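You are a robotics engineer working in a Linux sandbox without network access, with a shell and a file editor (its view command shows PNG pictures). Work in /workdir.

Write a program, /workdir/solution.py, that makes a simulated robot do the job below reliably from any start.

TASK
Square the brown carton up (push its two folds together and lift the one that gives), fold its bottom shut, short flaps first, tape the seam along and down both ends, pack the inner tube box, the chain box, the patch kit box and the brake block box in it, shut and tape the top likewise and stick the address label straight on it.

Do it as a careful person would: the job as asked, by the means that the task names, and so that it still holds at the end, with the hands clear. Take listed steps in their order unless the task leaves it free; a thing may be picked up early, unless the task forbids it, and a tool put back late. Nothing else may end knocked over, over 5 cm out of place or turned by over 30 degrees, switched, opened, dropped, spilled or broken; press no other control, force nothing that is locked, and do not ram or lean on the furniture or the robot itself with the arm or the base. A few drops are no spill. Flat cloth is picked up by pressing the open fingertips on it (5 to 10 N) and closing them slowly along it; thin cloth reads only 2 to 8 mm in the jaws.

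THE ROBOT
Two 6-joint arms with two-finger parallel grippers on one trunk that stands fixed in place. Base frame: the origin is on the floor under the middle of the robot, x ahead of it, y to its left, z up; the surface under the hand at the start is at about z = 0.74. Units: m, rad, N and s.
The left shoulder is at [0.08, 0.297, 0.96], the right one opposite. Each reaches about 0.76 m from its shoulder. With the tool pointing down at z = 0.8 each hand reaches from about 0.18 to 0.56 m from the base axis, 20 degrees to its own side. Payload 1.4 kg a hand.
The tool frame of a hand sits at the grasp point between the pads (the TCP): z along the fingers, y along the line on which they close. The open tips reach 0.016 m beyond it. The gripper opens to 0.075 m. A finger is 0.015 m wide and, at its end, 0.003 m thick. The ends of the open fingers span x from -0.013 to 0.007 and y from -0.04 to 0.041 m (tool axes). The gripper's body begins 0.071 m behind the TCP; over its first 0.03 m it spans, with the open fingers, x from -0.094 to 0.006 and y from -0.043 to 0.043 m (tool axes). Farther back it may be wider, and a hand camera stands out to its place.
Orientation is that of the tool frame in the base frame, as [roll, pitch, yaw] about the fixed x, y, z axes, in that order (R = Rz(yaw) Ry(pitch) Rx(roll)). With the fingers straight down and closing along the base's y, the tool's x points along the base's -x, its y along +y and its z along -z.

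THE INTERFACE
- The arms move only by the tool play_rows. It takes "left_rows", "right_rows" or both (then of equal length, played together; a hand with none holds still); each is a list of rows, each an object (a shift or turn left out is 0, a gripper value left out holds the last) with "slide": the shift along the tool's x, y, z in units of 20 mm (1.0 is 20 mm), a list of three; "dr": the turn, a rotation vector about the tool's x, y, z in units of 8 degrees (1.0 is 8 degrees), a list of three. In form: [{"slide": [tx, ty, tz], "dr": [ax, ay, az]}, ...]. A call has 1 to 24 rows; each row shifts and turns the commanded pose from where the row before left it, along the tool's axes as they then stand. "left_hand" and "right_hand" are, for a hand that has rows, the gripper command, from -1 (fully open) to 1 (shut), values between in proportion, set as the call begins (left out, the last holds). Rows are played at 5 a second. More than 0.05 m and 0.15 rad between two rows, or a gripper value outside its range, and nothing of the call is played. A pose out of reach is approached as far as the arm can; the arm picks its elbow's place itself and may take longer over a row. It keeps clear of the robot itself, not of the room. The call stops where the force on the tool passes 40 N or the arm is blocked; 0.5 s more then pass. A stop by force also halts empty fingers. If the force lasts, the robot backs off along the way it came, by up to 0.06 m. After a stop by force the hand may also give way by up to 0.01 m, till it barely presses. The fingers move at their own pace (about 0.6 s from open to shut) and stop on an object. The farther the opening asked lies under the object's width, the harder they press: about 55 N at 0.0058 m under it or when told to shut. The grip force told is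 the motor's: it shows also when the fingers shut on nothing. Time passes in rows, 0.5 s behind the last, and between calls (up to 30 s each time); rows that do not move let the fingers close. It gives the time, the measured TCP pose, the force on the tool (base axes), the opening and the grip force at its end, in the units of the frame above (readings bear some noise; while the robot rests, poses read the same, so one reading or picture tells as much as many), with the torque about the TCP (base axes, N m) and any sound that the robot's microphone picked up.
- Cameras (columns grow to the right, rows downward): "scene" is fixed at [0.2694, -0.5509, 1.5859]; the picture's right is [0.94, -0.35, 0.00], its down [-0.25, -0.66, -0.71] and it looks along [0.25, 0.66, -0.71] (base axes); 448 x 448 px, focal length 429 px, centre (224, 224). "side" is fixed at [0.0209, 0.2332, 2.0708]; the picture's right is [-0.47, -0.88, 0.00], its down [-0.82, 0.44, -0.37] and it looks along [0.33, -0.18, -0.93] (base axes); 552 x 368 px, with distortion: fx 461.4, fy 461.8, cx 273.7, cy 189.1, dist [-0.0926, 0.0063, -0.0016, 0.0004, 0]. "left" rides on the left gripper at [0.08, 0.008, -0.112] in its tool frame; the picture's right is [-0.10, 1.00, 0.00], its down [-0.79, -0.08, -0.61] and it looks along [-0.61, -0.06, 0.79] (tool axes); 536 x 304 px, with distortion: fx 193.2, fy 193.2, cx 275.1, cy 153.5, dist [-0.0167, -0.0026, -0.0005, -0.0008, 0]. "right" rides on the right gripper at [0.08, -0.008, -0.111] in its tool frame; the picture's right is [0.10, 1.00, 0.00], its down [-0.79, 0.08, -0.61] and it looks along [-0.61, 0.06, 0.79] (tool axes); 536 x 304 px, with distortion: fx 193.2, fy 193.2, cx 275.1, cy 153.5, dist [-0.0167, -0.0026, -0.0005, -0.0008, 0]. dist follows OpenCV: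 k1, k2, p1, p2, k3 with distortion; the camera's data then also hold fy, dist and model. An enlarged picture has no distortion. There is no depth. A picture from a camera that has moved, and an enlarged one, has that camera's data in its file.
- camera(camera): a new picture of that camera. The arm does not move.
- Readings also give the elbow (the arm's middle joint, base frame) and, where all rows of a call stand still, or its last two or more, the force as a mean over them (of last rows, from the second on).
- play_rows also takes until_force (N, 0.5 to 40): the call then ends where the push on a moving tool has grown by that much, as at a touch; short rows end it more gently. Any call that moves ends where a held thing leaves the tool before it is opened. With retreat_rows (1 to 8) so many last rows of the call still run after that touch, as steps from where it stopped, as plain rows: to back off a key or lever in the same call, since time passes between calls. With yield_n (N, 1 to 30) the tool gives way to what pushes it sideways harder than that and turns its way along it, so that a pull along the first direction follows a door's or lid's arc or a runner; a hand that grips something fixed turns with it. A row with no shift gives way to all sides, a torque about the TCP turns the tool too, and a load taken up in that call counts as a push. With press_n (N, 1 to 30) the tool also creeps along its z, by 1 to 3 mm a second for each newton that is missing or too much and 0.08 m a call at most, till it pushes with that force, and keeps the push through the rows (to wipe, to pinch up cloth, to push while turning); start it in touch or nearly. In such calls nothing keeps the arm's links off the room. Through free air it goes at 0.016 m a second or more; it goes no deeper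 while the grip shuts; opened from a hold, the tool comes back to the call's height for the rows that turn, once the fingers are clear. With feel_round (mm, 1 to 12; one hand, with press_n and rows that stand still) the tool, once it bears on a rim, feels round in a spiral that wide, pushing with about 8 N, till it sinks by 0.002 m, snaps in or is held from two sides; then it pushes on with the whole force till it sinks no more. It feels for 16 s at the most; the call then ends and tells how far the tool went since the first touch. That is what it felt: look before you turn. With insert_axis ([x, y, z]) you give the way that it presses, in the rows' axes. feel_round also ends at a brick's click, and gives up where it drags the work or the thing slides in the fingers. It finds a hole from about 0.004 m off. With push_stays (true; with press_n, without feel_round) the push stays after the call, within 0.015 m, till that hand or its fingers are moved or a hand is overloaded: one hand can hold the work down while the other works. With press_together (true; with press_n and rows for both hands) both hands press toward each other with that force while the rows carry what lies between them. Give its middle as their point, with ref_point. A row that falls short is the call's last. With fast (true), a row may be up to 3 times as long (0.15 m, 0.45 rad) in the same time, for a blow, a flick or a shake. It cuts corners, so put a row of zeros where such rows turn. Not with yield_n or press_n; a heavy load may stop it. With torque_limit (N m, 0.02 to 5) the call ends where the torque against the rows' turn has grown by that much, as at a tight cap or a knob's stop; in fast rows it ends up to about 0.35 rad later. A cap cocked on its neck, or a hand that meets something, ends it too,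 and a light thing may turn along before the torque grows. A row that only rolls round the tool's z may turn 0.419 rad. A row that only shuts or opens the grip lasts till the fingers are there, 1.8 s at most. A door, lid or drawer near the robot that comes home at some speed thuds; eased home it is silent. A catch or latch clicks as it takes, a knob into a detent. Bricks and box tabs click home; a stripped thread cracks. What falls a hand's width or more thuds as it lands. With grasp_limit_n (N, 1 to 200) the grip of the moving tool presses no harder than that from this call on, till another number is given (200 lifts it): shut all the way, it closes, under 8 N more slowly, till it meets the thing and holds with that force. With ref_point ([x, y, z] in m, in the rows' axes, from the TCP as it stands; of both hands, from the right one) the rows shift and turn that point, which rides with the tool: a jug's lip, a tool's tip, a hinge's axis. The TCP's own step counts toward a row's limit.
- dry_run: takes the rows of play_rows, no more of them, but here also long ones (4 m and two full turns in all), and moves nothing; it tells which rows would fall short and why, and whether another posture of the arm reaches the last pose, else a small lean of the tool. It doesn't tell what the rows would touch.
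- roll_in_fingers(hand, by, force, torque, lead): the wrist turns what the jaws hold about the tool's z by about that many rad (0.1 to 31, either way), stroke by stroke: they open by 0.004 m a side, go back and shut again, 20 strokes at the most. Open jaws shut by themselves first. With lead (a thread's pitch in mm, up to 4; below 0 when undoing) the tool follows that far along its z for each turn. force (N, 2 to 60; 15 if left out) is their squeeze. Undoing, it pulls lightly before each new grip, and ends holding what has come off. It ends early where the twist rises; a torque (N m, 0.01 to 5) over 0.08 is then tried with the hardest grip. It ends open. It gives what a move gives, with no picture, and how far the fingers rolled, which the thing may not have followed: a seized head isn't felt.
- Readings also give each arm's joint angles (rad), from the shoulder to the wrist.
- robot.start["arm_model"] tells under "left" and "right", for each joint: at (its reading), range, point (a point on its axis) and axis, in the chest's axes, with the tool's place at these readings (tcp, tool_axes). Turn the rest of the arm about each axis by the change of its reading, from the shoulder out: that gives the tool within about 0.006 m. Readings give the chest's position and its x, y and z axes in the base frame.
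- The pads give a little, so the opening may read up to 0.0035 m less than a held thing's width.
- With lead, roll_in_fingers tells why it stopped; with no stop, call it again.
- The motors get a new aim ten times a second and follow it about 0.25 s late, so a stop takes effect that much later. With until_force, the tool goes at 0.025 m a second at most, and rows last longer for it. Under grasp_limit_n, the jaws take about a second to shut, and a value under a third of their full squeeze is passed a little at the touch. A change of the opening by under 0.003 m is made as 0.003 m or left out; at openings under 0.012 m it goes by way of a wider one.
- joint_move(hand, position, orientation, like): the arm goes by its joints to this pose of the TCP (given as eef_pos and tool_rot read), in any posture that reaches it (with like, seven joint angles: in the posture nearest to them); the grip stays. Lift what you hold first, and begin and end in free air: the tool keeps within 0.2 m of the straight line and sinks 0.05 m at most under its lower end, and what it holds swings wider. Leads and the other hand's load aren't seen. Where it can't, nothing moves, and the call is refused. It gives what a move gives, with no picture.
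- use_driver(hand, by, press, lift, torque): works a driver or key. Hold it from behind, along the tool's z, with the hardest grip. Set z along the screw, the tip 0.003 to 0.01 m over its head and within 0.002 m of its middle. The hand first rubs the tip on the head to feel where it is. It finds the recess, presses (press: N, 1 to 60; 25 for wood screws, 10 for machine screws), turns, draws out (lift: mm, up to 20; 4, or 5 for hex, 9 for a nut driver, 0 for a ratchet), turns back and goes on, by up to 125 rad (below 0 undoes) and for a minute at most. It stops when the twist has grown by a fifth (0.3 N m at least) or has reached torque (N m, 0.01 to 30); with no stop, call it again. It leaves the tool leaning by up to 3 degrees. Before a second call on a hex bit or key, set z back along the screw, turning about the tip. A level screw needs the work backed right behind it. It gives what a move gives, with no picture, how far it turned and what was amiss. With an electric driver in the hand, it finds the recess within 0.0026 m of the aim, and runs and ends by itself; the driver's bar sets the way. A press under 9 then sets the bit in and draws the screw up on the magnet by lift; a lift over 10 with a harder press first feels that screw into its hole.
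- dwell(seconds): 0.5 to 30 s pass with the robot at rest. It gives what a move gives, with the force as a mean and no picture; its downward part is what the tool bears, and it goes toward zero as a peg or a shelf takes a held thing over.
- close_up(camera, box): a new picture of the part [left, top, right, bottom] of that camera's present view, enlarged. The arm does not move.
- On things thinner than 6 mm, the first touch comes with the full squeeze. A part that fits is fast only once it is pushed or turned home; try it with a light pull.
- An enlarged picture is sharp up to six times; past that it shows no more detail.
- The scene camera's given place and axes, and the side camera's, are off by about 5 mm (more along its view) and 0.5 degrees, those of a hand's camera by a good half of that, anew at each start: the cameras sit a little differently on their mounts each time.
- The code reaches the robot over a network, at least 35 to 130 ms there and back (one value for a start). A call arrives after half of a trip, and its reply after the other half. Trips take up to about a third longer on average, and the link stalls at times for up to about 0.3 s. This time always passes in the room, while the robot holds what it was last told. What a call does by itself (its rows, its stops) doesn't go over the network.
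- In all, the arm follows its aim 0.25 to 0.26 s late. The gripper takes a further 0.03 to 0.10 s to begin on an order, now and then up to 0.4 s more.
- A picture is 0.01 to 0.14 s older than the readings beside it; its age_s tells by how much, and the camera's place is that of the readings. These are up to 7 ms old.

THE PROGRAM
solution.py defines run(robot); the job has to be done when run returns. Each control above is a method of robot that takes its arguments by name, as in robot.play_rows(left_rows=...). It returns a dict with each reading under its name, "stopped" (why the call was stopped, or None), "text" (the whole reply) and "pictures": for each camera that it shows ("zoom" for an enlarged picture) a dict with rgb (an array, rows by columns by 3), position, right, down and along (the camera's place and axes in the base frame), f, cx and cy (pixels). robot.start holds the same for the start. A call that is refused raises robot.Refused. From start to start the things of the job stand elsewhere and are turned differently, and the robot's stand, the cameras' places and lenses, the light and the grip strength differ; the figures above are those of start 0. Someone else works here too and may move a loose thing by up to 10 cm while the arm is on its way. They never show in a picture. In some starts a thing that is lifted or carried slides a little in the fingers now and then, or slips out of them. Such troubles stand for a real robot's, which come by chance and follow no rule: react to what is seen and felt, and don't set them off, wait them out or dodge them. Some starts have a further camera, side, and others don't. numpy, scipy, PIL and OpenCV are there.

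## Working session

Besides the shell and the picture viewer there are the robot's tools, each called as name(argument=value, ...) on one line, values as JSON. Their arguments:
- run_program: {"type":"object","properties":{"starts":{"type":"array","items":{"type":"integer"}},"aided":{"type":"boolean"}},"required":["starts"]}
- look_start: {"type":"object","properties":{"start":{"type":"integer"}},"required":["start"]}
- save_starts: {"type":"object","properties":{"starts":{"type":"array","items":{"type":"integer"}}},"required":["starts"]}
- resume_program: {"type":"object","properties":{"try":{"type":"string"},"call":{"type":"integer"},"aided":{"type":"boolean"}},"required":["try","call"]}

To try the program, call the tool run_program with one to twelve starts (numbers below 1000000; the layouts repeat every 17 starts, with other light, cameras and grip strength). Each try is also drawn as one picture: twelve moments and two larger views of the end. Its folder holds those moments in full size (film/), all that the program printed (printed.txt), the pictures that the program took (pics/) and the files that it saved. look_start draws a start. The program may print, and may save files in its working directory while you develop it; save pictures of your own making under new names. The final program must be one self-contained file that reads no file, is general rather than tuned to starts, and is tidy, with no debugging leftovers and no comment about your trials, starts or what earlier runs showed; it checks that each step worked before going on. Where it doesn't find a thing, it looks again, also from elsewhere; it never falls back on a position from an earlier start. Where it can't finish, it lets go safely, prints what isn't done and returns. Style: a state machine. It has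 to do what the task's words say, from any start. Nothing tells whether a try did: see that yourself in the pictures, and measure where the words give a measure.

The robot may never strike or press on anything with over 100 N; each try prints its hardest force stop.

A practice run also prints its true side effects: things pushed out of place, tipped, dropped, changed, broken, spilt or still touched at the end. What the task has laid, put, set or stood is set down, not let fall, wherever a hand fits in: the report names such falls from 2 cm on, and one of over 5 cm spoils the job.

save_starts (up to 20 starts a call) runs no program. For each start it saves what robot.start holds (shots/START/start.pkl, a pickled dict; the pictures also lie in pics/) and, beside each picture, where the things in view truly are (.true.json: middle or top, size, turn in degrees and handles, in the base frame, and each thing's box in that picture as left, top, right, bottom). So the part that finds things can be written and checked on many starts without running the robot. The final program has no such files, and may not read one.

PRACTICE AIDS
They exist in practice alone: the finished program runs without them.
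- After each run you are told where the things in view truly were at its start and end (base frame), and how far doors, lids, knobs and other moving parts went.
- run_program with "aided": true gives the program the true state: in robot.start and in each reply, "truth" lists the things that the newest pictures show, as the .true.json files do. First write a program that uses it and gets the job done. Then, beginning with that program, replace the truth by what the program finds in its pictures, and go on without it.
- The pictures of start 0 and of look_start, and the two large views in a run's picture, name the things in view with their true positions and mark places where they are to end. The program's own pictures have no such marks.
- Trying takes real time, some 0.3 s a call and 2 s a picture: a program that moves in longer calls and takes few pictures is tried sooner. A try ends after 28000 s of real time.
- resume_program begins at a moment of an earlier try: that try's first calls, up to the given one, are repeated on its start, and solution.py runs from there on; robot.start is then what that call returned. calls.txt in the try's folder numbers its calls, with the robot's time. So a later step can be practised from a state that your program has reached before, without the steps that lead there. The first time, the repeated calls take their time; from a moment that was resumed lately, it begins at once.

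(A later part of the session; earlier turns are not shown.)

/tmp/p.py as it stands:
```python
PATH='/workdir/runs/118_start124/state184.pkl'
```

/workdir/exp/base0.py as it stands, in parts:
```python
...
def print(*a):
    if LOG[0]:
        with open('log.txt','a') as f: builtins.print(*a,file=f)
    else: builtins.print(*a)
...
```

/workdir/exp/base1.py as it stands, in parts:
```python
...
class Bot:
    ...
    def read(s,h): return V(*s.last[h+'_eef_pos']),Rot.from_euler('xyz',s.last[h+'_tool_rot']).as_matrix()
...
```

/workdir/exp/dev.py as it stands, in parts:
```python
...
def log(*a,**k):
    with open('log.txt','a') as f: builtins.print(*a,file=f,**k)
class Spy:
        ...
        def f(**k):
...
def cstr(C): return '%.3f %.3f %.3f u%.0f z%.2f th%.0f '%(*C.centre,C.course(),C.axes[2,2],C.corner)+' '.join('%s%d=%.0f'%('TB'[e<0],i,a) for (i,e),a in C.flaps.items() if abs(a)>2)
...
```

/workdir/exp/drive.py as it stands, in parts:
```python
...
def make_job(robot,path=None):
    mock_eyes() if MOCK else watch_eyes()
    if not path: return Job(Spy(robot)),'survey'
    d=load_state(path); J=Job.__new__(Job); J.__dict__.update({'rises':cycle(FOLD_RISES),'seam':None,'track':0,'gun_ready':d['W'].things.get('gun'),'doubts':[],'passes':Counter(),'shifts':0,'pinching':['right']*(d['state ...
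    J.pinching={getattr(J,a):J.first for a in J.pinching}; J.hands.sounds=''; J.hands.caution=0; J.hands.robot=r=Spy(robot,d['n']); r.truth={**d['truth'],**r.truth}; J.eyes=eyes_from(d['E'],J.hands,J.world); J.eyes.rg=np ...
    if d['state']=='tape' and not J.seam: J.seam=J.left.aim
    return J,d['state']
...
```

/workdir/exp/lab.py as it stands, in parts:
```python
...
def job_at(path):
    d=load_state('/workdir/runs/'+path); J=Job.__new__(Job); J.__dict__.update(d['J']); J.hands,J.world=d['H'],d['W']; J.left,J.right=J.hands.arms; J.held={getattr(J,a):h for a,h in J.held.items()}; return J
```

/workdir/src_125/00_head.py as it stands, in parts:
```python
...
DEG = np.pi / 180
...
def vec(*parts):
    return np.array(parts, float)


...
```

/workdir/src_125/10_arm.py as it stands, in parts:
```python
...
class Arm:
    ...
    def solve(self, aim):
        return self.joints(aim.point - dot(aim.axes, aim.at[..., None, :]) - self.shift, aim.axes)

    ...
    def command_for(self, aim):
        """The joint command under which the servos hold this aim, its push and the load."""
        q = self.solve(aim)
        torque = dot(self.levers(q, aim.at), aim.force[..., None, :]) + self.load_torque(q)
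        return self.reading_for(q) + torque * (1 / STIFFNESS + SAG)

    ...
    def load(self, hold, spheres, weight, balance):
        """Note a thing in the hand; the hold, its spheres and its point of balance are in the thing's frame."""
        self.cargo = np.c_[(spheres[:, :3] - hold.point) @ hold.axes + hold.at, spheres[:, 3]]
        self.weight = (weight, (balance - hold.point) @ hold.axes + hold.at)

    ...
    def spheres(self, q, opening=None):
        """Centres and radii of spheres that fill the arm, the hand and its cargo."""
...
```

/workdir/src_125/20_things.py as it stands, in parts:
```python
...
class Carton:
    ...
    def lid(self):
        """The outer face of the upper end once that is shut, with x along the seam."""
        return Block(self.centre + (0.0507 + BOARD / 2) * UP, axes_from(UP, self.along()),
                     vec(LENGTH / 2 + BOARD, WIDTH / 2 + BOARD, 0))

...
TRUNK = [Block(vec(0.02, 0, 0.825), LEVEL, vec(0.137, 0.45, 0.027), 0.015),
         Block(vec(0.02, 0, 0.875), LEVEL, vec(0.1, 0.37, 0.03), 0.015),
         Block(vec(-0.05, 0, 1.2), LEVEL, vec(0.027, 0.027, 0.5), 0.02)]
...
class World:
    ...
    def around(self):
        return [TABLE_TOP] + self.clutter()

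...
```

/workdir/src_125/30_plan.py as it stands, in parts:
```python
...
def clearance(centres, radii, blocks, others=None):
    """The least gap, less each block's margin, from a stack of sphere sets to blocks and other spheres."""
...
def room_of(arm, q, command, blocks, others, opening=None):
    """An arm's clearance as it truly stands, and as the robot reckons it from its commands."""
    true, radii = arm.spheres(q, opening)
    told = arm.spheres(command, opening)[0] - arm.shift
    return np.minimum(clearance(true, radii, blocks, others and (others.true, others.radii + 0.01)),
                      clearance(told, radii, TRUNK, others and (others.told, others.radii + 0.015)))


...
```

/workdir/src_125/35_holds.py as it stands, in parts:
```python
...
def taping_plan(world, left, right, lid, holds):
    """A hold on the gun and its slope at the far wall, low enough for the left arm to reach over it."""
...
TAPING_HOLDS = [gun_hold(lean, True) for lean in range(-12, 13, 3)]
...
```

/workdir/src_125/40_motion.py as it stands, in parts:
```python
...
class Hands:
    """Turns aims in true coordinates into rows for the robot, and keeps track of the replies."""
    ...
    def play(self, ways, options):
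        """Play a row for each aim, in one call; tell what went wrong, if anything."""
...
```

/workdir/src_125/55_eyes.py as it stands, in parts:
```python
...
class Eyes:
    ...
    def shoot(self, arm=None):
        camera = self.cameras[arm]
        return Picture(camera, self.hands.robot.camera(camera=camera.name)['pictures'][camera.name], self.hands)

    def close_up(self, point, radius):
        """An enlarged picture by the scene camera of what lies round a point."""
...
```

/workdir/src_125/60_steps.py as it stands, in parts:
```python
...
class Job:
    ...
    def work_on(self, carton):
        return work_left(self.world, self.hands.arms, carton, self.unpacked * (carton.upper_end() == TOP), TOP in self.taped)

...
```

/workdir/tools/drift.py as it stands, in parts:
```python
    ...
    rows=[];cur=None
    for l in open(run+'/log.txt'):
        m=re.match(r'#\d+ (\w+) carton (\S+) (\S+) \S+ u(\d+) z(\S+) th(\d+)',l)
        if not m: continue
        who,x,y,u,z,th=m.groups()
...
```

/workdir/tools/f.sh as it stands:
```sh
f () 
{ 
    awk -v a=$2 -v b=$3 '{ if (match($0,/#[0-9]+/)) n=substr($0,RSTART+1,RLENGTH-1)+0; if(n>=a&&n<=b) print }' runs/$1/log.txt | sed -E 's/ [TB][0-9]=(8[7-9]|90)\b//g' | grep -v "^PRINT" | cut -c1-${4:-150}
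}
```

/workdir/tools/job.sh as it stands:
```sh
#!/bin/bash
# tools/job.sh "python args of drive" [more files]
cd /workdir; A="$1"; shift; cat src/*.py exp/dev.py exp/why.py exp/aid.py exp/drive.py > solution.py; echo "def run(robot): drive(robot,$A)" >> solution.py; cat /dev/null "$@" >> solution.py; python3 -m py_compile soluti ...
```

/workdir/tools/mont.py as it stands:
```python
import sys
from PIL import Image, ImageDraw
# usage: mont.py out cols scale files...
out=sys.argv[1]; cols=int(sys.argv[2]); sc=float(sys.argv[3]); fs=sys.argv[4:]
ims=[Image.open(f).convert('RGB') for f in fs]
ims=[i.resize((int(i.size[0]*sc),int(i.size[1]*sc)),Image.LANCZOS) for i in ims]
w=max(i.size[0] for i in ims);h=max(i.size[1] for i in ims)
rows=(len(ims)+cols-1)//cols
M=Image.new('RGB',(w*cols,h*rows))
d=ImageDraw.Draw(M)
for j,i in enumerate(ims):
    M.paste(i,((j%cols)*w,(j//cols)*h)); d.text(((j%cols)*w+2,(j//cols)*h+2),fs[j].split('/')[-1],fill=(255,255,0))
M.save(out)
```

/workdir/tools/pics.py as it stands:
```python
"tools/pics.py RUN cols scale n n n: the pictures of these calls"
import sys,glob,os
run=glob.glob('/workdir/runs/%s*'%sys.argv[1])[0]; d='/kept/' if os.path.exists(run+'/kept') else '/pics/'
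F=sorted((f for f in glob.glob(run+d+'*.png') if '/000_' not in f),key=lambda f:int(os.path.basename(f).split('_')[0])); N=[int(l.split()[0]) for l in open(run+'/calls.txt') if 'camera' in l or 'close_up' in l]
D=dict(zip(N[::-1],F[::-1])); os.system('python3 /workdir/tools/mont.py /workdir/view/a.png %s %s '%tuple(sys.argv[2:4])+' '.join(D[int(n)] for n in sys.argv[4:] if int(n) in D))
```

```bash
cd /workdir; cat exp/replay.py | cut -c1-240; grep -n -i "refus" runs/125_start135/calls.txt | head -3; sed -n '317,323p' runs/125_start135/calls.txt; grep -n "class Spy" -A22 exp/dev.py | cut -c1-200
```

```text
import sys,time,pickle,glob,json,os
exec(''.join(open(f).read() for f in sorted(glob.glob('/workdir/src/*.py'))+['/workdir/exp/dev.py']))
def draw(p,blocks,reach=None,creased=True,rgb=None,k=1):
    im=np.uint8(np.dstack([np.clip(p.image*60+128,0,255)]*3)) if rgb is None else rgb[...,::-1].copy(); im=cv2.resize(im,None,fx=k,fy=k)
    pts=edges_of(blocks)[0]; u,d=p.project(pts); ok=p.shows(u,d)&(d<p.depths(u,blocks)+.002)
    cv=cv2.resize(np.uint8(p.arms.reshape(int(np.ceil(p.size[0]/4)),-1).T<2),im.shape[1::-1],interpolation=0); im[...,0]=np.where(cv,150,im[...,0])
    for a in u[ok]: cv2.circle(im,tuple(np.int32((a+.5)*k)),1,(0,0,255),-1)
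    if reach:
        for a in p.match(blocks,reach,creased).pixels: cv2.circle(im,tuple(np.int32((a+.5)*k)),0,(0,255,0),-1)
    return im
def show(ims,cols,scale=1):
    h,w=max(i.shape[0] for i in ims),max(i.shape[1] for i in ims); M=np.zeros((h*-(-len(ims)//cols),w*cols,3),np.uint8)
    for j,i in enumerate(ims): M[j//cols*h:j//cols*h+i.shape[0],j%cols*w:j%cols*w+i.shape[1]]=i
    cv2.imwrite('/workdir/view/a.png',cv2.resize(M,None,fx=scale,fy=scale,interpolation=cv2.INTER_AREA))
class Rb: pass
def load_survey(path):
    R,T,T0=pickle.load(open(path,'rb')); r=Rb(); r.start={**R[0][2],'pictures':{n:d for n,d,_ in R[:3]}}; H=Hands(r); W=World(); E=Eyes(H,W); cams={c.name:c for c in E.cameras.values()}; P=[]
    for n,d,rep in R: H.note(rep); P.append(Picture(cams[n],d,H)); P[-1].rgb=cv2.undistort(d['rgb'],np.r_[np.c_[np.diag(P[-1].focal),P[-1].middle],[UP]],np.array(d.get('dist',np.zeros(5))))
    E.learn_tints(P); return E,P,T
exec(open('/workdir/exp/aid.py').read())
def records(run):
    run=glob.glob('/workdir/runs/%s*'%run)[0]; out=[]
    with open(run+'/finds.pkl','rb') as f:
        while f.peek(1): out.append(dict(pickle.load(f),run=run))
    return out
@lru_cache(None)
def pic_files(run):
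    F=sorted((f for f in glob.glob(run+'/kept/*.png') if '/000_' not in f),key=lambda f:int(os.path.basename(f).split('_')[0])); N=[int(l.split()[0]) for l in open(run+'/calls.txt') if 'camera' in l or 'close_up' in l]
    return dict(zip(N[::-1],F[::-1]))
def scene_of(rec):
    r=rich(rec); H=Hands.__new__(Hands); H.left,H.right=H.arms=tuple(r['arms']); now=[a.read for a in H.arms]; H.sounds=''; H.note(dict(r['pictures'][0][3],text='')); E=eyes_from(r['eyes'],H,r['world']); cams={c.name:c for c in E.cameras.va
    for name,n,d,rep in r['pictures']:
        H.note(dict(rep,text='')); f=pic_files(r['run'])[n] if n else r['run']+'/kept/000_%s.png'%name; rgb=cv2.imread(f)[...,::-1]; p=Picture(cams[name],dict(d,rgb=rgb),H)
        p.rgb=cv2.undistort(rgb,np.r_[np.c_[np.diag(p.focal),p.middle],[UP]],np.array(d.get('dist',np.zeros(5)))); P.append(p)
    for a,q in zip(H.arms,now): a.read=q
    return r,E,P
PAINT=np.uint8([(90,150,200),(60,80,100),(170,170,170),(255,255,255),(0,0,0),(255,80,0),(0,200,0),(0,255,255),(0,0,255),(200,0,200),(0,128,255)])
def crop(p,im,X,rad,n=170):
    u,d=p.project(X); h=rad*p.focal[0]/d; k=n/2/h; return cv2.warpAffine(im,np.array([[k,0,n/2-k*u[0]],[0,k,n/2-k*u[1]]]),(n,n),flags=cv2.INTER_LINEAR),lambda q:(q-u)*k+n/2
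def detail(p,X,rad,models,n=170):
    a,f=crop(p,p.rgb[...,::-1].copy(),X,rad,n); b,_=crop(p,PAINT[p.shares.argmax(0)],X,rad,n)
    for B,c in zip(models,((0,0,255),(0,255,0))):
        u,d=p.project(edges_of(B)[0])
        for q in f(u[p.shows(u,d)&(d<p.depths(u,B)+.002)]): cv2.circle(a,tuple(np.int32(q+.5)),int(n>250),c,-1)
    return a,b
317 528.1 s play_rows
318 530.9 s play_rows
319 532.4 s play_rows
320 533.4 s joint_move
321 534.2 s joint_move
322 539.9 s play_rows
323 546.8 s play_rows
7:class Spy:
8-    def __init__(s,robot,n=0):
9-        s.r=robot; s.start=robot.start; s.Refused=robot.Refused; s.n=n; s.truth={}; s.now={}; s.see(robot.start)
10-    def see(s,r):
11-        if r.get('truth'): s.now={**({} if 'left_eef_pos' in r else s.now),**{t['name']:t for t in r['truth']}}; s.truth.update(s.now)
12-    def __getattr__(s,name):
13-        def f(**k):
14-            s.n+=1
15-            try: r=getattr(s.r,name)(**k)
16-            except s.Refused as e: log('   #%d refused'%s.n,e); raise
17-            s.see(r)
18-            known=('time_s','left_','right_','chest','left joints','right joints','stops so far','hardest press','stopped')
19-            ex=[l for l in r['text'].split('\n') if l and not l.startswith(known) and 'times; it has' not in l and l!='taken']
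20-            if (ex or r['stopped']) and name!='dry_run': log('   #%d'%s.n,r['stopped'],ex)
21-            return r
22-        return f
23-NAMES=('left','back','right','front')
24-def true_carton(T,C):
25-    th=C.corner; fl={}
26-    for n in('left','right'):
27-        if 'brown carton %s wall'%n in T: th=T['brown carton %s wall'%n]['now']
28-    if 'brown carton back wall' in T: th=180-T['brown carton back wall']['now']
29-    for i,n in enumerate(NAMES):
```

```bash
cd /workdir; python3 - <<'EOF'
p='exp/dev.py'; s=open(p).read(); s=s.replace("log('   #%d refused'%s.n,e); raise","s.n-=1; log('   #%d REFUSED'%s.n,e,[f.name for f in traceback.extract_stack()[-6:-1]],k); raise"); open(p,'w').write(s)
p='exp/replay.py'; s=open(p).read(); s=s.replace("    return dict(zip(N[::-1],F[::-1]))","    for l in open(run+'/log.txt'):\n        if ' refused ' in l: k=int(l.split()[0][1:]); N=[n+(n>=k) for n in N]\n    return dict(zip(N[::-1],F[::-1]))"); open(p,'w').write(s)
EOF
grep -l " refused " runs/1[0-2]*/log.txt | while read f; do echo $f; grep -B4 " refused " $f | cut -c1-150; done | head -40
export OMP_NUM_THREADS=1; (timeout 550 python3 exp/sweep.py /tmp/s1.pkl 116_start118 116_start130 117_start120 117_start122 117_start147 2>&1 | tail -1) & (timeout 550 python3 exp/sweep.py /tmp/s2.pkl 118_start129 125_start135 125_start138 125_start141 107_start106 111_start113 2>&1 | tail -1); wait; ls /tmp/s?.pkl
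```

```text
runs/116_start130/log.txt
#228 fold_long_flaps carton 0.414 -0.083 0.872 u86 z-1.00 th88 B0=87 T1=6 B1=64 B2=89 T3=-2 | off 4 slr 4.37/0.14 1s +1 +1 -2 yaw+0.4 th-0 T1+3 B2+5 
#234 pinch carton 0.414 -0.083 0.872 u86 z-1.00 th88 B0=87 T1=6 B1=65 B2=89 T3=-3 | off 1 slr 3.61/0.09 1s +1 +2 -2 yaw+0.5 th-0 B0+5 T1+3 B2+4 
#243 fold_long_flaps carton 0.413 -0.082 0.874 u80 z-1.00 th90 B0=88 T1=6 B1=65 B2=88 T3=-3 B3=24 | off 12 slr 4.42/0.08 0s +2 -0 -3 yaw-0.2 th-0 T1+4
=== #243 hold_seam t=427 cpu=74 
   #255 refused row 5 steps farther than a row can; nothing moved
runs/125_start135/log.txt
TROUBLE the tape does not take #318 ['tape:2577']
l [ 0.385 -0.042  0.916] err [ 2 -5 -7] dq [-0.2  0.6  0.8  6.   6.1  0.4] F [ 0.2  2.9 -9.6] w 0.0451
r [ 0.344 -0.229  0.908] err [-6  4  5] dq [  1.3   4.3   4.7 -16.4   2.4   2. ] F [ 25.5  -1.9 -15.9] w 0.0218
=== #318 take_stock t=531 cpu=85 
   #320 refused row 1 steps farther than a row can; nothing moved
/tmp/s0.pkl
/tmp/s1.pkl
/tmp/s2.pkl
```

```bash
cd /workdir; cat > /tmp/an.py <<'EOF'
import pickle,numpy as np,glob
D=[d for f in glob.glob('/tmp/s?.pkl') for d in pickle.load(open(f,'rb'))]; ANG=np.arange(-10,101,5)
D=[d for d in D if not(d[2]%2 and d[3]>85)]
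def test(f,show=False):
    e=[]
    for run,n,side,t,R in D:
        a=ANG[np.argmax(f(R))]; a=min(a,90) if side%2 else a; e.append(a-t)
        if show and abs(a-t)>9: print(run,n,side,round(t),a,'gain %.3f'%(f(R).max()-np.interp(t,ANG,f(R))))
    e=np.abs(e); return int((e>9).sum()),len(e)
for k in(0,1,2,3): print('sil',k,test(lambda R:R[:,0]-k*R[:,1]))
for b in(0,.3,.45,.6): print('edge',b,test(lambda R:R[:,2]-b*R[:,3]),[test(lambda R:R[:,2]-b*R[:,3]+w*(R[:,0]-R[:,1]))[0] for w in(10,30,100,300)])
test(lambda R:R[:,0]-R[:,1],True); print(); test(lambda R:R[:,0]-2*R[:,1],True)
for d in D:
    if d[0] in('125_start137','118_start129') and d[1] in(243,283): R=d[4]; w=R[:,0]-2*R[:,1]; print(d[:4],(100*(w-w.max())).round().astype(int)[::2])
EOF
python3 /tmp/an.py; source tools/f.sh; f 125_start135 255 318 150 | grep -v heard | head -30
```

```text
sil 0 (27, 115)
sil 1 (11, 115)
sil 2 (17, 115)
sil 3 (15, 115)
edge 0 (12, 115) [12, 10, 3, 4]
edge 0.3 (4, 115) [4, 0, 0, 1]
edge 0.45 (3, 115) [3, 0, 0, 1]
edge 0.6 (4, 115) [0, 0, 0, 1]
116_start118 411 1 1 75 gain 0.211
116_start130 280 0 84 100 gain 0.002
116_start130 280 2 86 70 gain 0.000
117_start120 296 0 87 100 gain 0.003
116_start127 403 1 1 30 gain 0.066
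117_start119 671 1 1 20 gain 0.026
118_start131 396 1 1 25 gain 0.036
118_start129 283 2 87 75 gain 0.005
118_start129 373 0 84 50 gain 0.006
118_start129 373 2 87 35 gain 0.140
111_start113 685 1 1 -10 gain 0.136

116_start118 411 1 1 75 gain 0.417
116_start130 280 0 84 100 gain 0.004
116_start130 280 2 86 70 gain 0.000
117_start120 296 0 87 100 gain 0.007
117_start147 668 1 1 15 gain 0.065
116_start127 403 1 1 30 gain 0.127
117_start119 621 0 0 10 gain 0.102
117_start119 646 1 1 45 gain 0.050
117_start119 671 1 1 40 gain 0.057
118_start131 396 1 1 25 gain 0.063
125_start137 243 0 85 95 gain 0.004
118_start129 283 0 84 95 gain 0.002
118_start129 373 2 87 35 gain 0.049
107_start106 1326 1 51 90 gain 0.078
107_start106 1326 3 53 90 gain 0.069
111_start113 685 0 -1 35 gain 0.043
111_start113 685 1 1 -10 gain 0.070
('125_start137', 243, 0, 84.7) [-247 -218 -176 -131  -85  -39   -7   -4   -1    0    0   -1]
('125_start137', 243, 1, 27.1) [-119 -109  -84  -36  -15  -91 -131 -148 -145 -137 -128 -128]
('125_start137', 243, 2, 83.9) [-319 -204 -160 -114  -59  -36  -11   -3   -2    0    0   -2]
('125_start137', 243, 3, 0.6) [ -85  -18  -15  -61 -101 -122 -127 -126 -127 -125 -115 -115]
('118_start129', 283, 0, 83.8) [-224 -190 -151 -113  -62  -20   -4   -1    0    0    0   -1]
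('118_start129', 283, 1, 32.4) [-113  -86  -47  -21   -8    0   -7  -13  -17  -17  -16  -16]
('118_start129', 283, 2, 86.6) [-84 -55 -37 -19  -4   0  -1   0   0   0  -1  -5]
('118_start129', 283, 3, 1.0) [ -37    0  -46  -92 -113 -131 -133 -127 -119 -110 -102 -102]
#257 pinch carton 0.372 -0.098 0.877 u79 z-1.00 th88 B0=86 B1=57 T3=2 | off 2 slr 3.15/0.11 1s -6 -2 -7 yaw-0.6 th+0 B0-5 T1+3 B1-3 B3-6 <<<<10
#266 fold_long_flaps carton 0.376 -0.100 0.878 u78 z-1.00 th88 B1=58 T3=5 B3=34 | off 5 slr 3.97/0.12 1s -7 -2 -8 yaw-0.3 th-1 B0-6 T1+3 B1-8 B3-5 <<<
=== #266 hold_seam t=450 cpu=77 
#280 hold_seam carton 0.373 -0.111 0.871 u79 z-1.00 th88 T1=4 T3=5 | off 9 slr 5.46/0.12 1s -5 +2 -1 yaw+0.3 th-1 T2-4 
=== #280 tape t=470 cpu=78 
#289 take_gun gun [ 0.425 -0.497  0.769] 30 | off 4 slr 1.56/0.00 0s -9 -5 +0 yaw+0.4 <<<<10
#302 tape carton 0.372 -0.112 0.871 u79 z-1.00 th88 T2=-4 T3=4 | off 3 sl 3.06/0.12 1s -6 +4 -1 yaw+0.4 th-2  
#303 held gun slid [ 1.  2. -1.] [-0.  -1.3 -0.2] -6 +3 -2 yaw-2.6 tilt-0.6 | -8 +2 +0 yaw-7.0 tilt-1.9 |
   roll #308 [-0.126 -0.02  79.     4.     0.   ] [-122.    6.  -14.]
   roll #313 [-0.126 -0.02  79.     4.     0.   ] [-122.   12.  -14.]
   roll #318 [-0.126 -0.02  79.     4.     0.   ] [-123.   -1.  -15.]
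TROUBLE the tape does not take #318 ['tape:2577']
l [ 0.385 -0.042  0.916] err [ 2 -5 -7] dq [-0.2  0.6  0.8  6.   6.1  0.4] F [ 0.2  2.9 -9.6] w 0.0451
r [ 0.344 -0.229  0.908] err [-6  4  5] dq [  1.3   4.3   4.7 -16.4   2.4   2. ] F [ 25.5  -1.9 -15.9] w 0.0218
=== #318 take_stock t=531 cpu=85 
```

```bash
cd /workdir; source tools/f.sh; grep -m1 common runs/125_start135/log.txt | cut -c1-200; f 125_start135 195 257 150 | grep -v heard | head -14; python3 tools/pics.py 125_start135 3 1 301 302 303; ls runs/125_start135/film
```

```text
common [0. 0. 0.] edge 0.260 wall 0.530 [-1.2 -0.9  0.2  0.3  1.  -1. ] [ 0.2 -0.3 -0.3 -0.5 -1.4  2.7]
#197 carry carton 0.404 -0.090 0.823 u101 z-0.00 th82 T1=3 | off 2 slr 8.38/0.05 0s -6 +0 -0 yaw-0.7 th-1 T1-4 
#204 carry carton 0.370 -0.091 0.871 u79 z-1.00 th95  | off 40 slr 6.57/0.08 2s -3 +2 -1 yaw+0.3 th-0 B2+4 
=== #204 fold_short_flaps t=354 cpu=67 
#212 fold_short_flaps carton 0.369 -0.091 0.871 u79 z-1.00 th95  | off 6 slr 5.65/0.11 0s -7 +1 -1 yaw+1.1 th-1 T1+3 B3+3 <<<<9
#216 fold_short_flaps carton 0.367 -0.095 0.871 u79 z-1.00 th90 B0=14 B2=19 | off 5 slr 5.87/0.11 0s -5 +1 -1 yaw+0.2 th+0 T0+7 B0-3 B2+3 
#222 confirm carton 0.371 -0.093 0.871 u79 z-1.00 th89 B0=64 B1=-2 B2=80 | off 6 slr 5.28/0.06 0s -5 +1 -1 yaw-0.9 th+1 B2+24 <<<<24
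#232 confirm carton 0.371 -0.093 0.871 u79 z-1.00 th89 B0=102 T2=-2 B2=103 T3=2 | off 2 slr 7.33/0.05 0s -6 -0 -1 yaw-0.7 th+0 B1-3 
=== #232 fold_long_flaps t=398 cpu=72 
#241 pinch carton 0.370 -0.093 0.871 u79 z-1.00 th89 T0=3 B0=103 B2=103 T3=2 | off 3 slr 6.67/0.05 0s -6 -2 -1 yaw+0.0 th-1  
#249 fold_long_flaps carton 0.372 -0.098 0.877 u79 z-1.00 th88 T0=4 B0=86 B1=57 T3=3 | off 3 slr 4.08/0.13 1s -6 +0 -7 yaw-0.2 th+1 T0-4 B0-3 T1+3 B2-
#257 pinch carton 0.372 -0.098 0.877 u79 z-1.00 th88 B0=86 B1=57 T3=2 | off 2 slr 3.15/0.11 1s -6 -2 -7 yaw-0.6 th+0 B0-5 T1+3 B1-3 B3-6 <<<<10
00_0s.png
01_51s.png
02_92s.png
03_177s.png
04_253s.png
05_407s.png
06_563s.png
07_816s.png
08_959s.png
09_1185s.png
10_1385s.png
11_1641s.png
```

View /workdir/view/a.png

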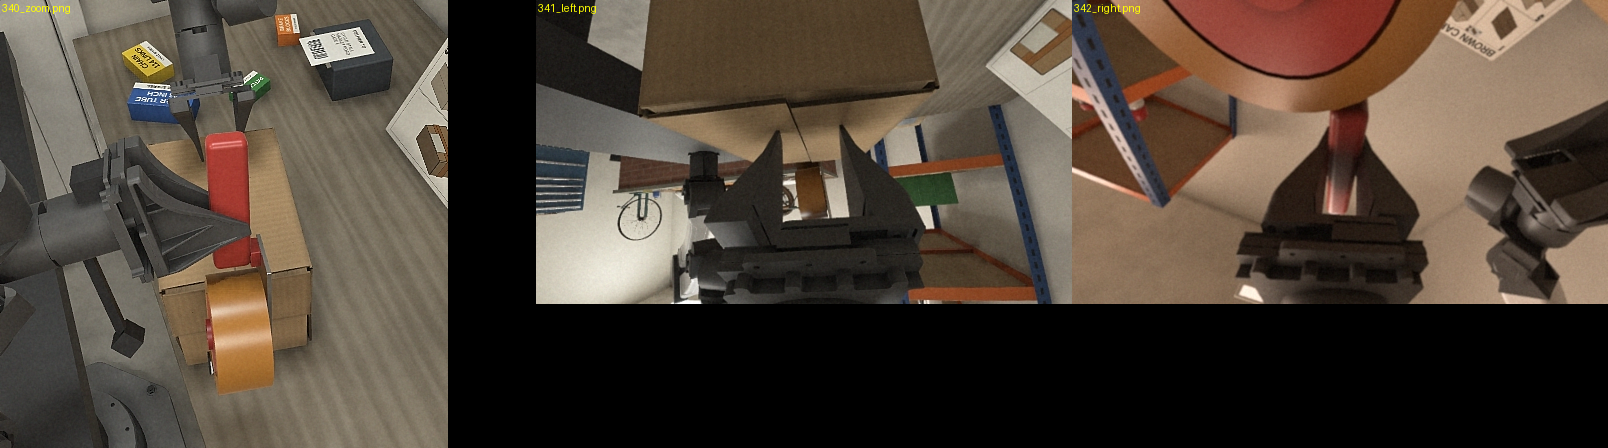

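```bash
cd /workdir; sed -n '/^def work_left/,$p' src/35_holds.py; cat > /tmp/t.py <<'EOF'
exec(open('/workdir/exp/lab.py').read())
J=job_at('125_start135/state204.pkl'); J=J[0] if isinstance(J,tuple) else J; W=J.world; c=W.carton; print(cstr(c),[round(float(f()),1) for f in J.work_on(c)])
J=job_at('125_start135/state280.pkl'); J=J[0] if isinstance(J,tuple) else J; W=J.world; c=W.carton; print(cstr(c),[round(float(f()),1) for f in J.work_on(c)])
print([round(float(taping_plan(W,J.left,J.right,c.lid(),[h])[1]),1) for h in TAPING_HOLDS])
J=job_at('125_start135/state318.pkl'); J=J[0] if isinstance(J,tuple) else J; a=J.right
print((a.sent/DEG).round(1),(a.read/DEG).round(1),(a.trim/DEG).round(1),(a.command_for(a.aim)/DEG).round(1),room_of(a,a.solve(a.aim),a.sent,J.world.around(),None),clearance(a.spheres(a.read)[0]-a.shift,a.spheres(a.read)[1],TRUNK))
EOF
OMP_NUM_THREADS=1 python3 /tmp/t.py
```

```text
def work_left(world, arms, carton, boxes, shut):
    """The steps that are left to do on the standing carton, where it stands."""
    (left, right), carton = arms, carton.squared().bent(range(4), 0)
    steps = [lambda name=name: slot_costs(world, packer_of(arms, name), carton, name).min() for name in boxes]
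    if shut and 'label' in world.things:
        steps += [lambda: peeling_plan(world, arms, carton.bent(range(4), 90))[1]]
    if not shut:
        steps += [lambda: taping_plan(world, left, right, carton.lid(), TAPING_HOLDS)[1],
                  lambda: min(shutting_cost(world, left, right, carton, first) for first in LONG_SIDES)]
    return steps
0.366 -0.089 0.870 u79 z-1.00 th95 T2=-2 B2=4 [2.2, 10.2]
0.368 -0.110 0.870 u79 z-1.00 th87 B0=90 B1=90 T2=-4 B2=90 T3=4 B3=90 [2.6, 12.5]
[2.1, 2.2, 3.0, 7608.2, 10113.4, 15535.2, 17346.6, 9101.6, 19500.9]
[ 39.5 -34.2 159.6 -57.  -41.7 -22.6] [ 38.1 -38.6 154.9 -40.7 -44.1 -24.7] [ 0.6  3.4  2.2 -3.4 -0.3 -0.8] [ 38.9 -37.4 157.6 -54.5 -42.1 -22.5] 0.08742265105247497 0.08757035136222839
```

```bash
cd /workdir; cat > exp/x_tape.py <<'EOF'
def run(robot):
    J,st=make_job(robot,PATH); play=Hands.play
    def _play(H,ways,o):
        r=play(H,ways,o); a=H.right
        log('>%d'%H.robot.n,[f.name for f in traceback.extract_stack()[-4:-2]],len(list(ways.values())[0]),(a.sent/DEG).round(),((a.sent-a.read)/DEG).round(1),np.round(H.reply['right_force']),r)
        return r
    Hands.play=_play
    try: getattr(J,st)()
    except Trouble as e: log('T',e)
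    log(J.hands.reply['text']); J.eyes.close_up(vec(.25,-.25,.98),.25); J.eyes.shoot(J.left)
EOF
echo "PATH='/workdir/runs/125_start135/state280.pkl'" > /tmp/p.py; tools/job.sh None /tmp/p.py exp/x_tape.py
```

```text
(no output)
```

resume_program(try="125_start135", call=280, aided=true)

```text
start 135: the program ran to its end; ended at 529 s after 39 calls; force stops 0; side effects: spares carton back bottom is still touched; spares carton front bottom is still touched; spares gun is still touched; picture: runs/126_start135/film.png
truly, at the start (base frame, m): brown carton middle [0.449, -0.021, 0.742], turned -65.0 degrees; inner tube box middle [0.378, 0.254, 0.761], turned 150.0 degrees; brown carton inside top [0.409, -0.04, 0.823], turned -65.0 degrees; chain box middle [0.381, 0.375, 0.755], turned 108.0 degrees; patch kit box middle [0.529, 0.237, 0.752], turned -152.0 degrees; brake block box middle [0.656, 0.364, 0.755], turned 73.0 degrees; address label middle [0.686, 0.215, 0.815], turned -97.0 degrees; brown carton left bottom flap middle [0.357, -0.031, 0.748], turned to 0.0 degrees (shut 90.0, open 0.0); brown carton front bottom flap middle [0.367, -0.06, 0.742], turned to 0.0 degrees (shut 90.0, open 0.0); brown carton left wall middle [0.436, 0.007, 0.748], turned to 2.0 degrees (shut 90.0, open 0.0); brown carton back bottom flap middle [0.435, -0.204, 0.751], turned to 0.0 degrees (shut 90.0, open 0.0); brown carton left top flap middle [0.515, 0.044, 0.748], turned to 0.0 degrees (shut 90.0, open 0.0); brown carton back wall middle [0.517, -0.165, 0.751], turned to 178.0 degrees (shut 90.0, open 0.0); brown carton front top flap middle [0.532, 0.019, 0.742], turned to 0.0 degrees (shut 90.0, open 0.0); brown carton back top flap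 middle [0.6, -0.126, 0.751], turned to 0.0 degrees (shut 90.0, open 0.0); label feeder middle [0.712, 0.212, 0.777], turned -97.0 degrees
truly, at the end (base frame, m): brown carton middle [0.293, -0.093, 0.871], turned -101.0 degrees; inner tube box middle [0.378, 0.254, 0.761], turned 150.0 degrees; brown carton inside top [0.373, -0.109, 0.916], turned -101.0 degrees; chain box middle [0.381, 0.375, 0.755], turned 108.0 degrees; patch kit box middle [0.529, 0.237, 0.752], turned -152.0 degrees; brake block box middle [0.656, 0.364, 0.755], turned 73.0 degrees; address label middle [0.686, 0.215, 0.815], turned -97.0 degrees; brown carton left bottom flap middle [0.385, -0.041, 0.918], turned to 90.0 degrees (shut 90.0, open 0.0); brown carton left wall middle [0.394, -0.002, 0.871], turned to 88.0 degrees (shut 90.0, open 0.0); brown carton back bottom flap middle [0.412, -0.122, 0.922], turned to 89.8 degrees (shut 90.0, open 0.0); brown carton front bottom flap middle [0.332, -0.101, 0.922], turned to 90.3 degrees (shut 90.0, open 0.0); red tape gun middle [0.353, -0.257, 1.054], turned -111.0 degrees; brown carton back wall middle [0.452, -0.13, 0.871], turned to 92.0 degrees (shut 90.0, open 0.0); brown carton right bottom flap middle [0.359, -0.181, 0.918], turned to 90.0 degrees (shut 90.0, open 0.0); brown carton left top flap middle [0.394, -0.002, 0.784], turned to 0.0 degrees (shut 90.0, open 0.0); brown carton back top flap middle [0.453, -0.13, 0.78], turned to -1.3 degrees (shut 90.0, open 0.0)
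truly, parts that move: brown carton left bottom flap turns from 90 (shut) to 0 (open) degrees: 0 at the start, 0 to 118 on the way, 90 at the end; brown carton front bottom flap turns from 90 (shut) to 0 (open) degrees: 0 at the start, 0 to 90.3 on the way, 90.3 at the end; brown carton left wall turns from 90 (shut) to 0 (open) degrees: 2 at the start, 2 to 135 on the way, 88 at the end; brown carton back bottom flap turns from 90 (shut) to 0 (open) degrees: 0 at the start, -3.6 to 89.8 on the way, 89.8 at the end; brown carton left top flap turns from 90 (shut) to 0 (open) degrees: 0 at the start, 0 to 0 on the way, 0 at the end; brown carton back wall turns from 90 (shut) to 0 (open) degrees: 178 at the start, 45 to 178 on the way, 92 at the end; brown carton front top flap turns from 90 (shut) to 0 (open) degrees: 0 at the start, -1.6 to 5.2 on the way, 4.9 at the end; brown carton back top flap turns from 90 (shut) to 0 (open) degrees: 0 at the start, -1.6 to 3 on the way, -1.3 at the end
```

```bash
cd /workdir; cat runs/126_start135/log.txt | sed -E 's/ +/ /g' | cut -c1-170 | tail -n +8 | head -48
```

```text
>290 ['tape', 'take_gun'] 6 [-37. 45. 95. 44. -10. 110.] [ 1.7 3.1 0.8 -5.3 1.1 0.9] [0. 0. 3.] 
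>291 ['take_gun', 'settle'] 1 [-36. 46. 94. 43. -8. 112.] [ 1.8 3. 0.8 -5.2 2.2 2. ] [-1. 0. 2.] 
>292 ['take_gun', 'settle'] 1 [-36. 46. 95. 43. -8. 112.] [ 1.7 3.1 0.7 -4.9 1.7 1.5] [-3. 1. 2.] 
>293 ['take_gun', 'grip'] 4 [-36. 46. 95. 43. -8. 112.] [ 1.7 3.1 0.7 -4.8 1.7 1.5] [ 1. -2. 3.] 
>294 ['run', 'tape'] 6 [-37. 37. 87. 61. -8. 110.] [ 1.4 1. 2.4 -5.1 2.6 0.4] [ 0. 1. -7.] 
>295 ['approach', 'travel'] 24 [ -9. 1. 117. 9. -37. 39.] [ 1.2 0.1 4.7 -9.7 -1.4 0. ] [ 6. 0. -2.] 
>296 ['approach', 'travel'] 20 [ 35. -43. 165. -52. -40. -26.] [ 2.5 4.7 6.1 -18.4 -0.4 -3.8] [ 1. -0. -2.] 
>297 ['approach', 'settle'] 1 [ 37. -40. 167. -54. -43. -28.] [ 2.2 6.4 5.8 -18.9 -1.8 -3.7] [-0. -2. 0.] 
>298 ['approach', 'settle'] 1 [ 37. -39. 169. -55. -43. -28.] [ 1.9 7. 5.8 -19.2 -1. -3.5] [ 0. -1. 0.] 
>299 ['approach', 'settle'] 1 [ 37. -37. 170. -57. -41. -28.] [ 1.4 8. 5.4 -19.7 0.3 -2.9] [-1. -0. 0.] 
#301 tape carton 0.372 -0.112 0.871 u79 z-1.00 th88 B0=90 B1=90 T2=-4 B2=90 T3=4 B3=90 | off 3 sl 3.08/0.13 1s -6 +4 -1 yaw+0.4 th-1 
#302 held gun slid [0. 0. 0.] [-0.1 -0.7 -0.9] -7 +2 +0 yaw-2.0 tilt-0.7 | -8 +3 +0 yaw-5.3 tilt-1.4 |
>303 ['tape', 'start_tape'] 1 [ 37. -37. 170. -57. -42. -28.] [ 1.9 7.6 5.2 -19.9 -0.2 -3. ] [-3. -4. -7.] 
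>304 ['start_tape', 'settle'] 1 [ 37. -36. 170. -58. -43. -27.] [ 1.5 8.1 4.9 -19.3 -1. -1.9] [-0. -1. -1.] 
>305 ['start_tape', 'settle'] 1 [ 37. -35. 170. -59. -41. -26.] [ 1.5 8. 5. -19.9 0.3 -2.3] [-4. -1. -6.] 
>306 ['start_tape', 'settle'] 1 [ 37. -35. 170. -61. -42. -28.] [ 1.6 8.4 5.3 -20.6 -0.3 -3.7] [ 4. 1. -2.] 
>307 ['start_tape', 'roll'] 11 [ 41. -36. 160. -56. -43. -22.] [ 1.8 4.5 5. -17.1 2.3 2.1] [-1. -1. -8.] 
>308 ['tape', 'start_tape'] 5 [ 38. -42. 168. -53. -43. -27.] [ 1.3 6.1 6.1 -16.8 0.6 -3.1] [ 2. 3. -2.] 
>309 ['start_tape', 'settle'] 1 [ 39. -40. 169. -56. -43. -28.] [ 1.5 7.2 5.9 -20. -0.1 -3.6] [ 0. -2. -0.] 
>310 ['start_tape', 'settle'] 1 [ 39. -38. 171. -57. -44. -29.] [ 1.3 8.2 5.5 -20.1 -0.4 -3.6] [ 0. -2. -1.] 
>311 ['start_tape', 'settle'] 1 [ 38. -37. 171. -59. -43. -29.] [ 1.2 8.5 5.2 -20.1 0.8 -3.4] [-0. -0. -0.] 
>312 ['start_tape', 'roll'] 11 [ 43. -37. 161. -55. -44. -23.] [ 1.5 4.6 4.9 -17. 2.5 1.8] [-2. -3. -8.] 
>313 ['tape', 'start_tape'] 5 [ 34. -38. 166. -54. -39. -26.] [ 1.8 6.2 5.3 -16.8 -0.1 -3.1] [-1. 1. -2.] 
>314 ['start_tape', 'settle'] 1 [ 35. -36. 168. -57. -41. -27.] [ 1.9 7.3 5.1 -19.3 -1.5 -3.4] [ 1. -2. -1.] 
>315 ['start_tape', 'settle'] 1 [ 35. -35. 169. -58. -41. -27.] [ 1.7 7.8 5.1 -19.6 -1. -3.4] [ 1. -1. -0.] 
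>316 ['start_tape', 'settle'] 1 [ 35. -33. 169. -60. -40. -27.] [ 1.5 8.4 5. -20.1 0.3 -3.2] [-1. -0. -0.] 
>317 ['start_tape', 'roll'] 11 [ 39. -35. 160. -55. -41. -21.] [ 1.8 4.5 5. -17.3 2.4 1.8] [-2. -2. -9.] 
T the tape does not take
time_s: 529.1
left_eef_pos: [0.3919, -0.0399, 0.936]
left_tool_rot: [3.133, 0.738, 1.363]
left_force: [0.2, 0.7, 23.3]
left_wrist_torque: [0.0, 0.19, -0.06]
left_gripper_width: 0.0451
left_finger_force: 0.1
left_joint angles: [0.646, 0.543, 0.0, 1.381, 0.84, 0.92, -1.0]
left_elbow: [0.1851, 0.2062, 1.1861]
right_eef_pos: [0.3655, -0.225, 1.1129]
right_tool_rot: [-0.997, 1.278, -1.131]
right_force: [-2.4, -1.6, -9.1]
right_wrist_torque: [-0.43, 0.02, -0.12]
right_gripper_width: 0.0218
right_finger_force: 57.9
right_joint angles: [0.654, -0.684, 0.0, 2.7, -0.663, 2.327, -0.398]
right_elbow: [-0.056, -0.3891, 1.1649]
right joints allow a turn about the tool's z of: [2.269, -1.571]
chest position: [-0.0002, -0.0001, 0.9601]
chest axes: [[1.0, 0.0, 0.0002], [0.0, 1.0, 0.0001], [-0.0002, -0.0001, 1.0]]
```

```bash
cd /workdir; cat tools/drift.py | cut -c1-250; OMP_NUM_THREADS=1 python3 tools/drift.py 125 118 2>&1 | cut -c1-250 | head -30
```

```text
import re,glob,sys
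for run in [r for a in sys.argv[1:] for r in sorted(glob.glob('runs/%s_*'%a))]:
    rows=[];cur=None
    for l in open(run+'/log.txt'):
        m=re.match(r'#\d+ (\w+) carton (\S+) (\S+) \S+ u(\d+) z(\S+) th(\d+)',l)
        if not m: continue
        who,x,y,u,z,th=m.groups()
        if who=='fold_short_flaps' and (cur is None or 'tape_far_end' in cur or 'hold_seam' in cur): cur={}; rows.append(cur); cur['end']='B' if z[0]=='-' else 'T'; who='start'
        if cur is not None: cur[who]='%3d %4d u%.0f'%(float(x)*1e3,float(y)*1e3,int(u)+(90-int(th))/2*float(z)*(who=='start'))
    for r in rows: print(run[-3:],r['end'],' | '.join(r.get(k,'     -      ') for k in('start','fold_short_flaps','fold_long_flaps','hold_seam','tape_far_end','check_tape')))
134 B 414  -96 u89 | 415  -97 u90 | 406  -97 u89 | 410 -100 u89 | 411 -101 u88 | 411 -102 u89
134 T 410  -94 u88 | 410  -93 u87 | 410  -94 u85 | 412  -94 u84 | 412  -94 u84 | 412  -95 u84
135 B 369  -91 u82 | 367  -95 u79 | 376 -100 u78 | 390  -88 u89 | 391  -88 u89 | 392  -89 u89
135 T 391  -83 u92 | 391  -84 u92 | 396  -82 u92 | 399  -84 u91 | 399  -84 u91 | 399  -84 u91
137 B 383  -88 u87 | 384  -87 u87 |      -       |      -       |      -       |      -      
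138 B 388  -99 u88 | 389  -98 u89 | 387  -97 u90 | 392 -103 u89 | 392 -103 u89 | 394 -103 u89
138 T 383  -90 u87 | 383  -90 u86 | 381  -88 u85 | 383  -88 u85 |      -       | 383  -89 u84
139 B 395 -106 u90 | 396 -106 u91 | 395 -106 u91 | 400 -107 u90 | 400 -107 u90 | 400 -107 u90
139 T 383  -93 u86 | 383  -93 u86 | 383  -93 u85 | 385  -94 u85 | 385  -94 u85 | 386  -94 u84
140 B 393  -91 u91 | 394  -90 u91 | 392  -90 u91 | 395  -91 u90 | 395  -91 u90 | 395  -91 u90
140 T 394  -88 u88 | 394  -88 u88 | 394  -88 u88 | 396  -88 u87 | 396  -88 u87 | 396  -88 u87
141 B 395  -89 u90 | 394  -91 u88 | 386  -91 u88 | 395  -93 u88 | 393  -93 u88 | 393  -93 u87
141 T 391  -90 u88 | 391  -90 u88 | 392  -90 u87 | 393  -90 u86 | 393  -90 u86 | 393  -90 u86
142 B 390  -91 u90 | 389  -92 u88 | 382  -93 u88 | 390  -94 u87 | 387  -94 u87 | 387  -95 u87
142 T 386  -92 u89 | 386  -92 u89 | 383  -92 u88 | 384  -92 u88 | 385  -92 u88 | 385  -92 u88
123 B 383  -90 u88 |      -       | 381  -93 u89 | 387  -98 u88 | 387  -98 u88 | 387 -100 u88
123 T 388  -89 u89 |      -       | 383  -89 u88 | 386  -90 u87 | 386  -90 u87 | 386  -90 u87
124 B 393  -93 u88 |      -       |      -       |      -       |      -       |      -      
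126 B 418  -91 u88 |      -       | 420  -93 u86 | 427 -103 u82 | 424 -102 u83 | 424 -102 u82
126 T 415  -92 u90 |      -       | 415  -92 u90 | 417  -92 u89 | 417  -92 u89 | 417  -92 u89
128 B 385  -87 u93 |      -       | 381  -89 u92 | 387  -91 u91 | 387  -91 u91 | 387  -91 u91
128 T 381  -93 u86 |      -       | 379  -91 u86 | 381  -96 u86 | 381  -96 u86 | 381  -96 u86
129 B 390 -116 u90 | 405 -138 u78 | 403 -137 u79 | 409 -142 u78 | 409 -142 u78 | 408 -148 u77
129 T 387  -91 u88 |      -       | 386  -90 u86 | 390  -91 u86 | 390  -91 u85 | 391  -91 u85
131 B 395  -87 u90 |      -       | 396  -87 u86 | 402  -88 u85 | 402  -88 u85 | 403  -89 u85
131 T 391  -92 u89 |      -       | 391  -91 u88 | 393  -91 u88 | 393  -91 u88 | 393  -91 u88
132 B 396  -96 u90 |      -       | 391  -96 u89 | 396  -99 u88 | 395  -99 u88 | 395  -99 u88
132 T 389 -109 u88 |      -       | 389 -110 u87 | 390 -110 u86 | 391 -110 u86 | 390 -110 u86
136 B 385  -91 u88 |      -       | 383  -86 u86 | 387  -88 u85 | 387  -89 u85 | 387  -89 u85
136 T 385  -88 u86 |      -       | 382  -88 u85 | 384  -89 u84 | 384  -89 u84 | 384  -89 u84
```

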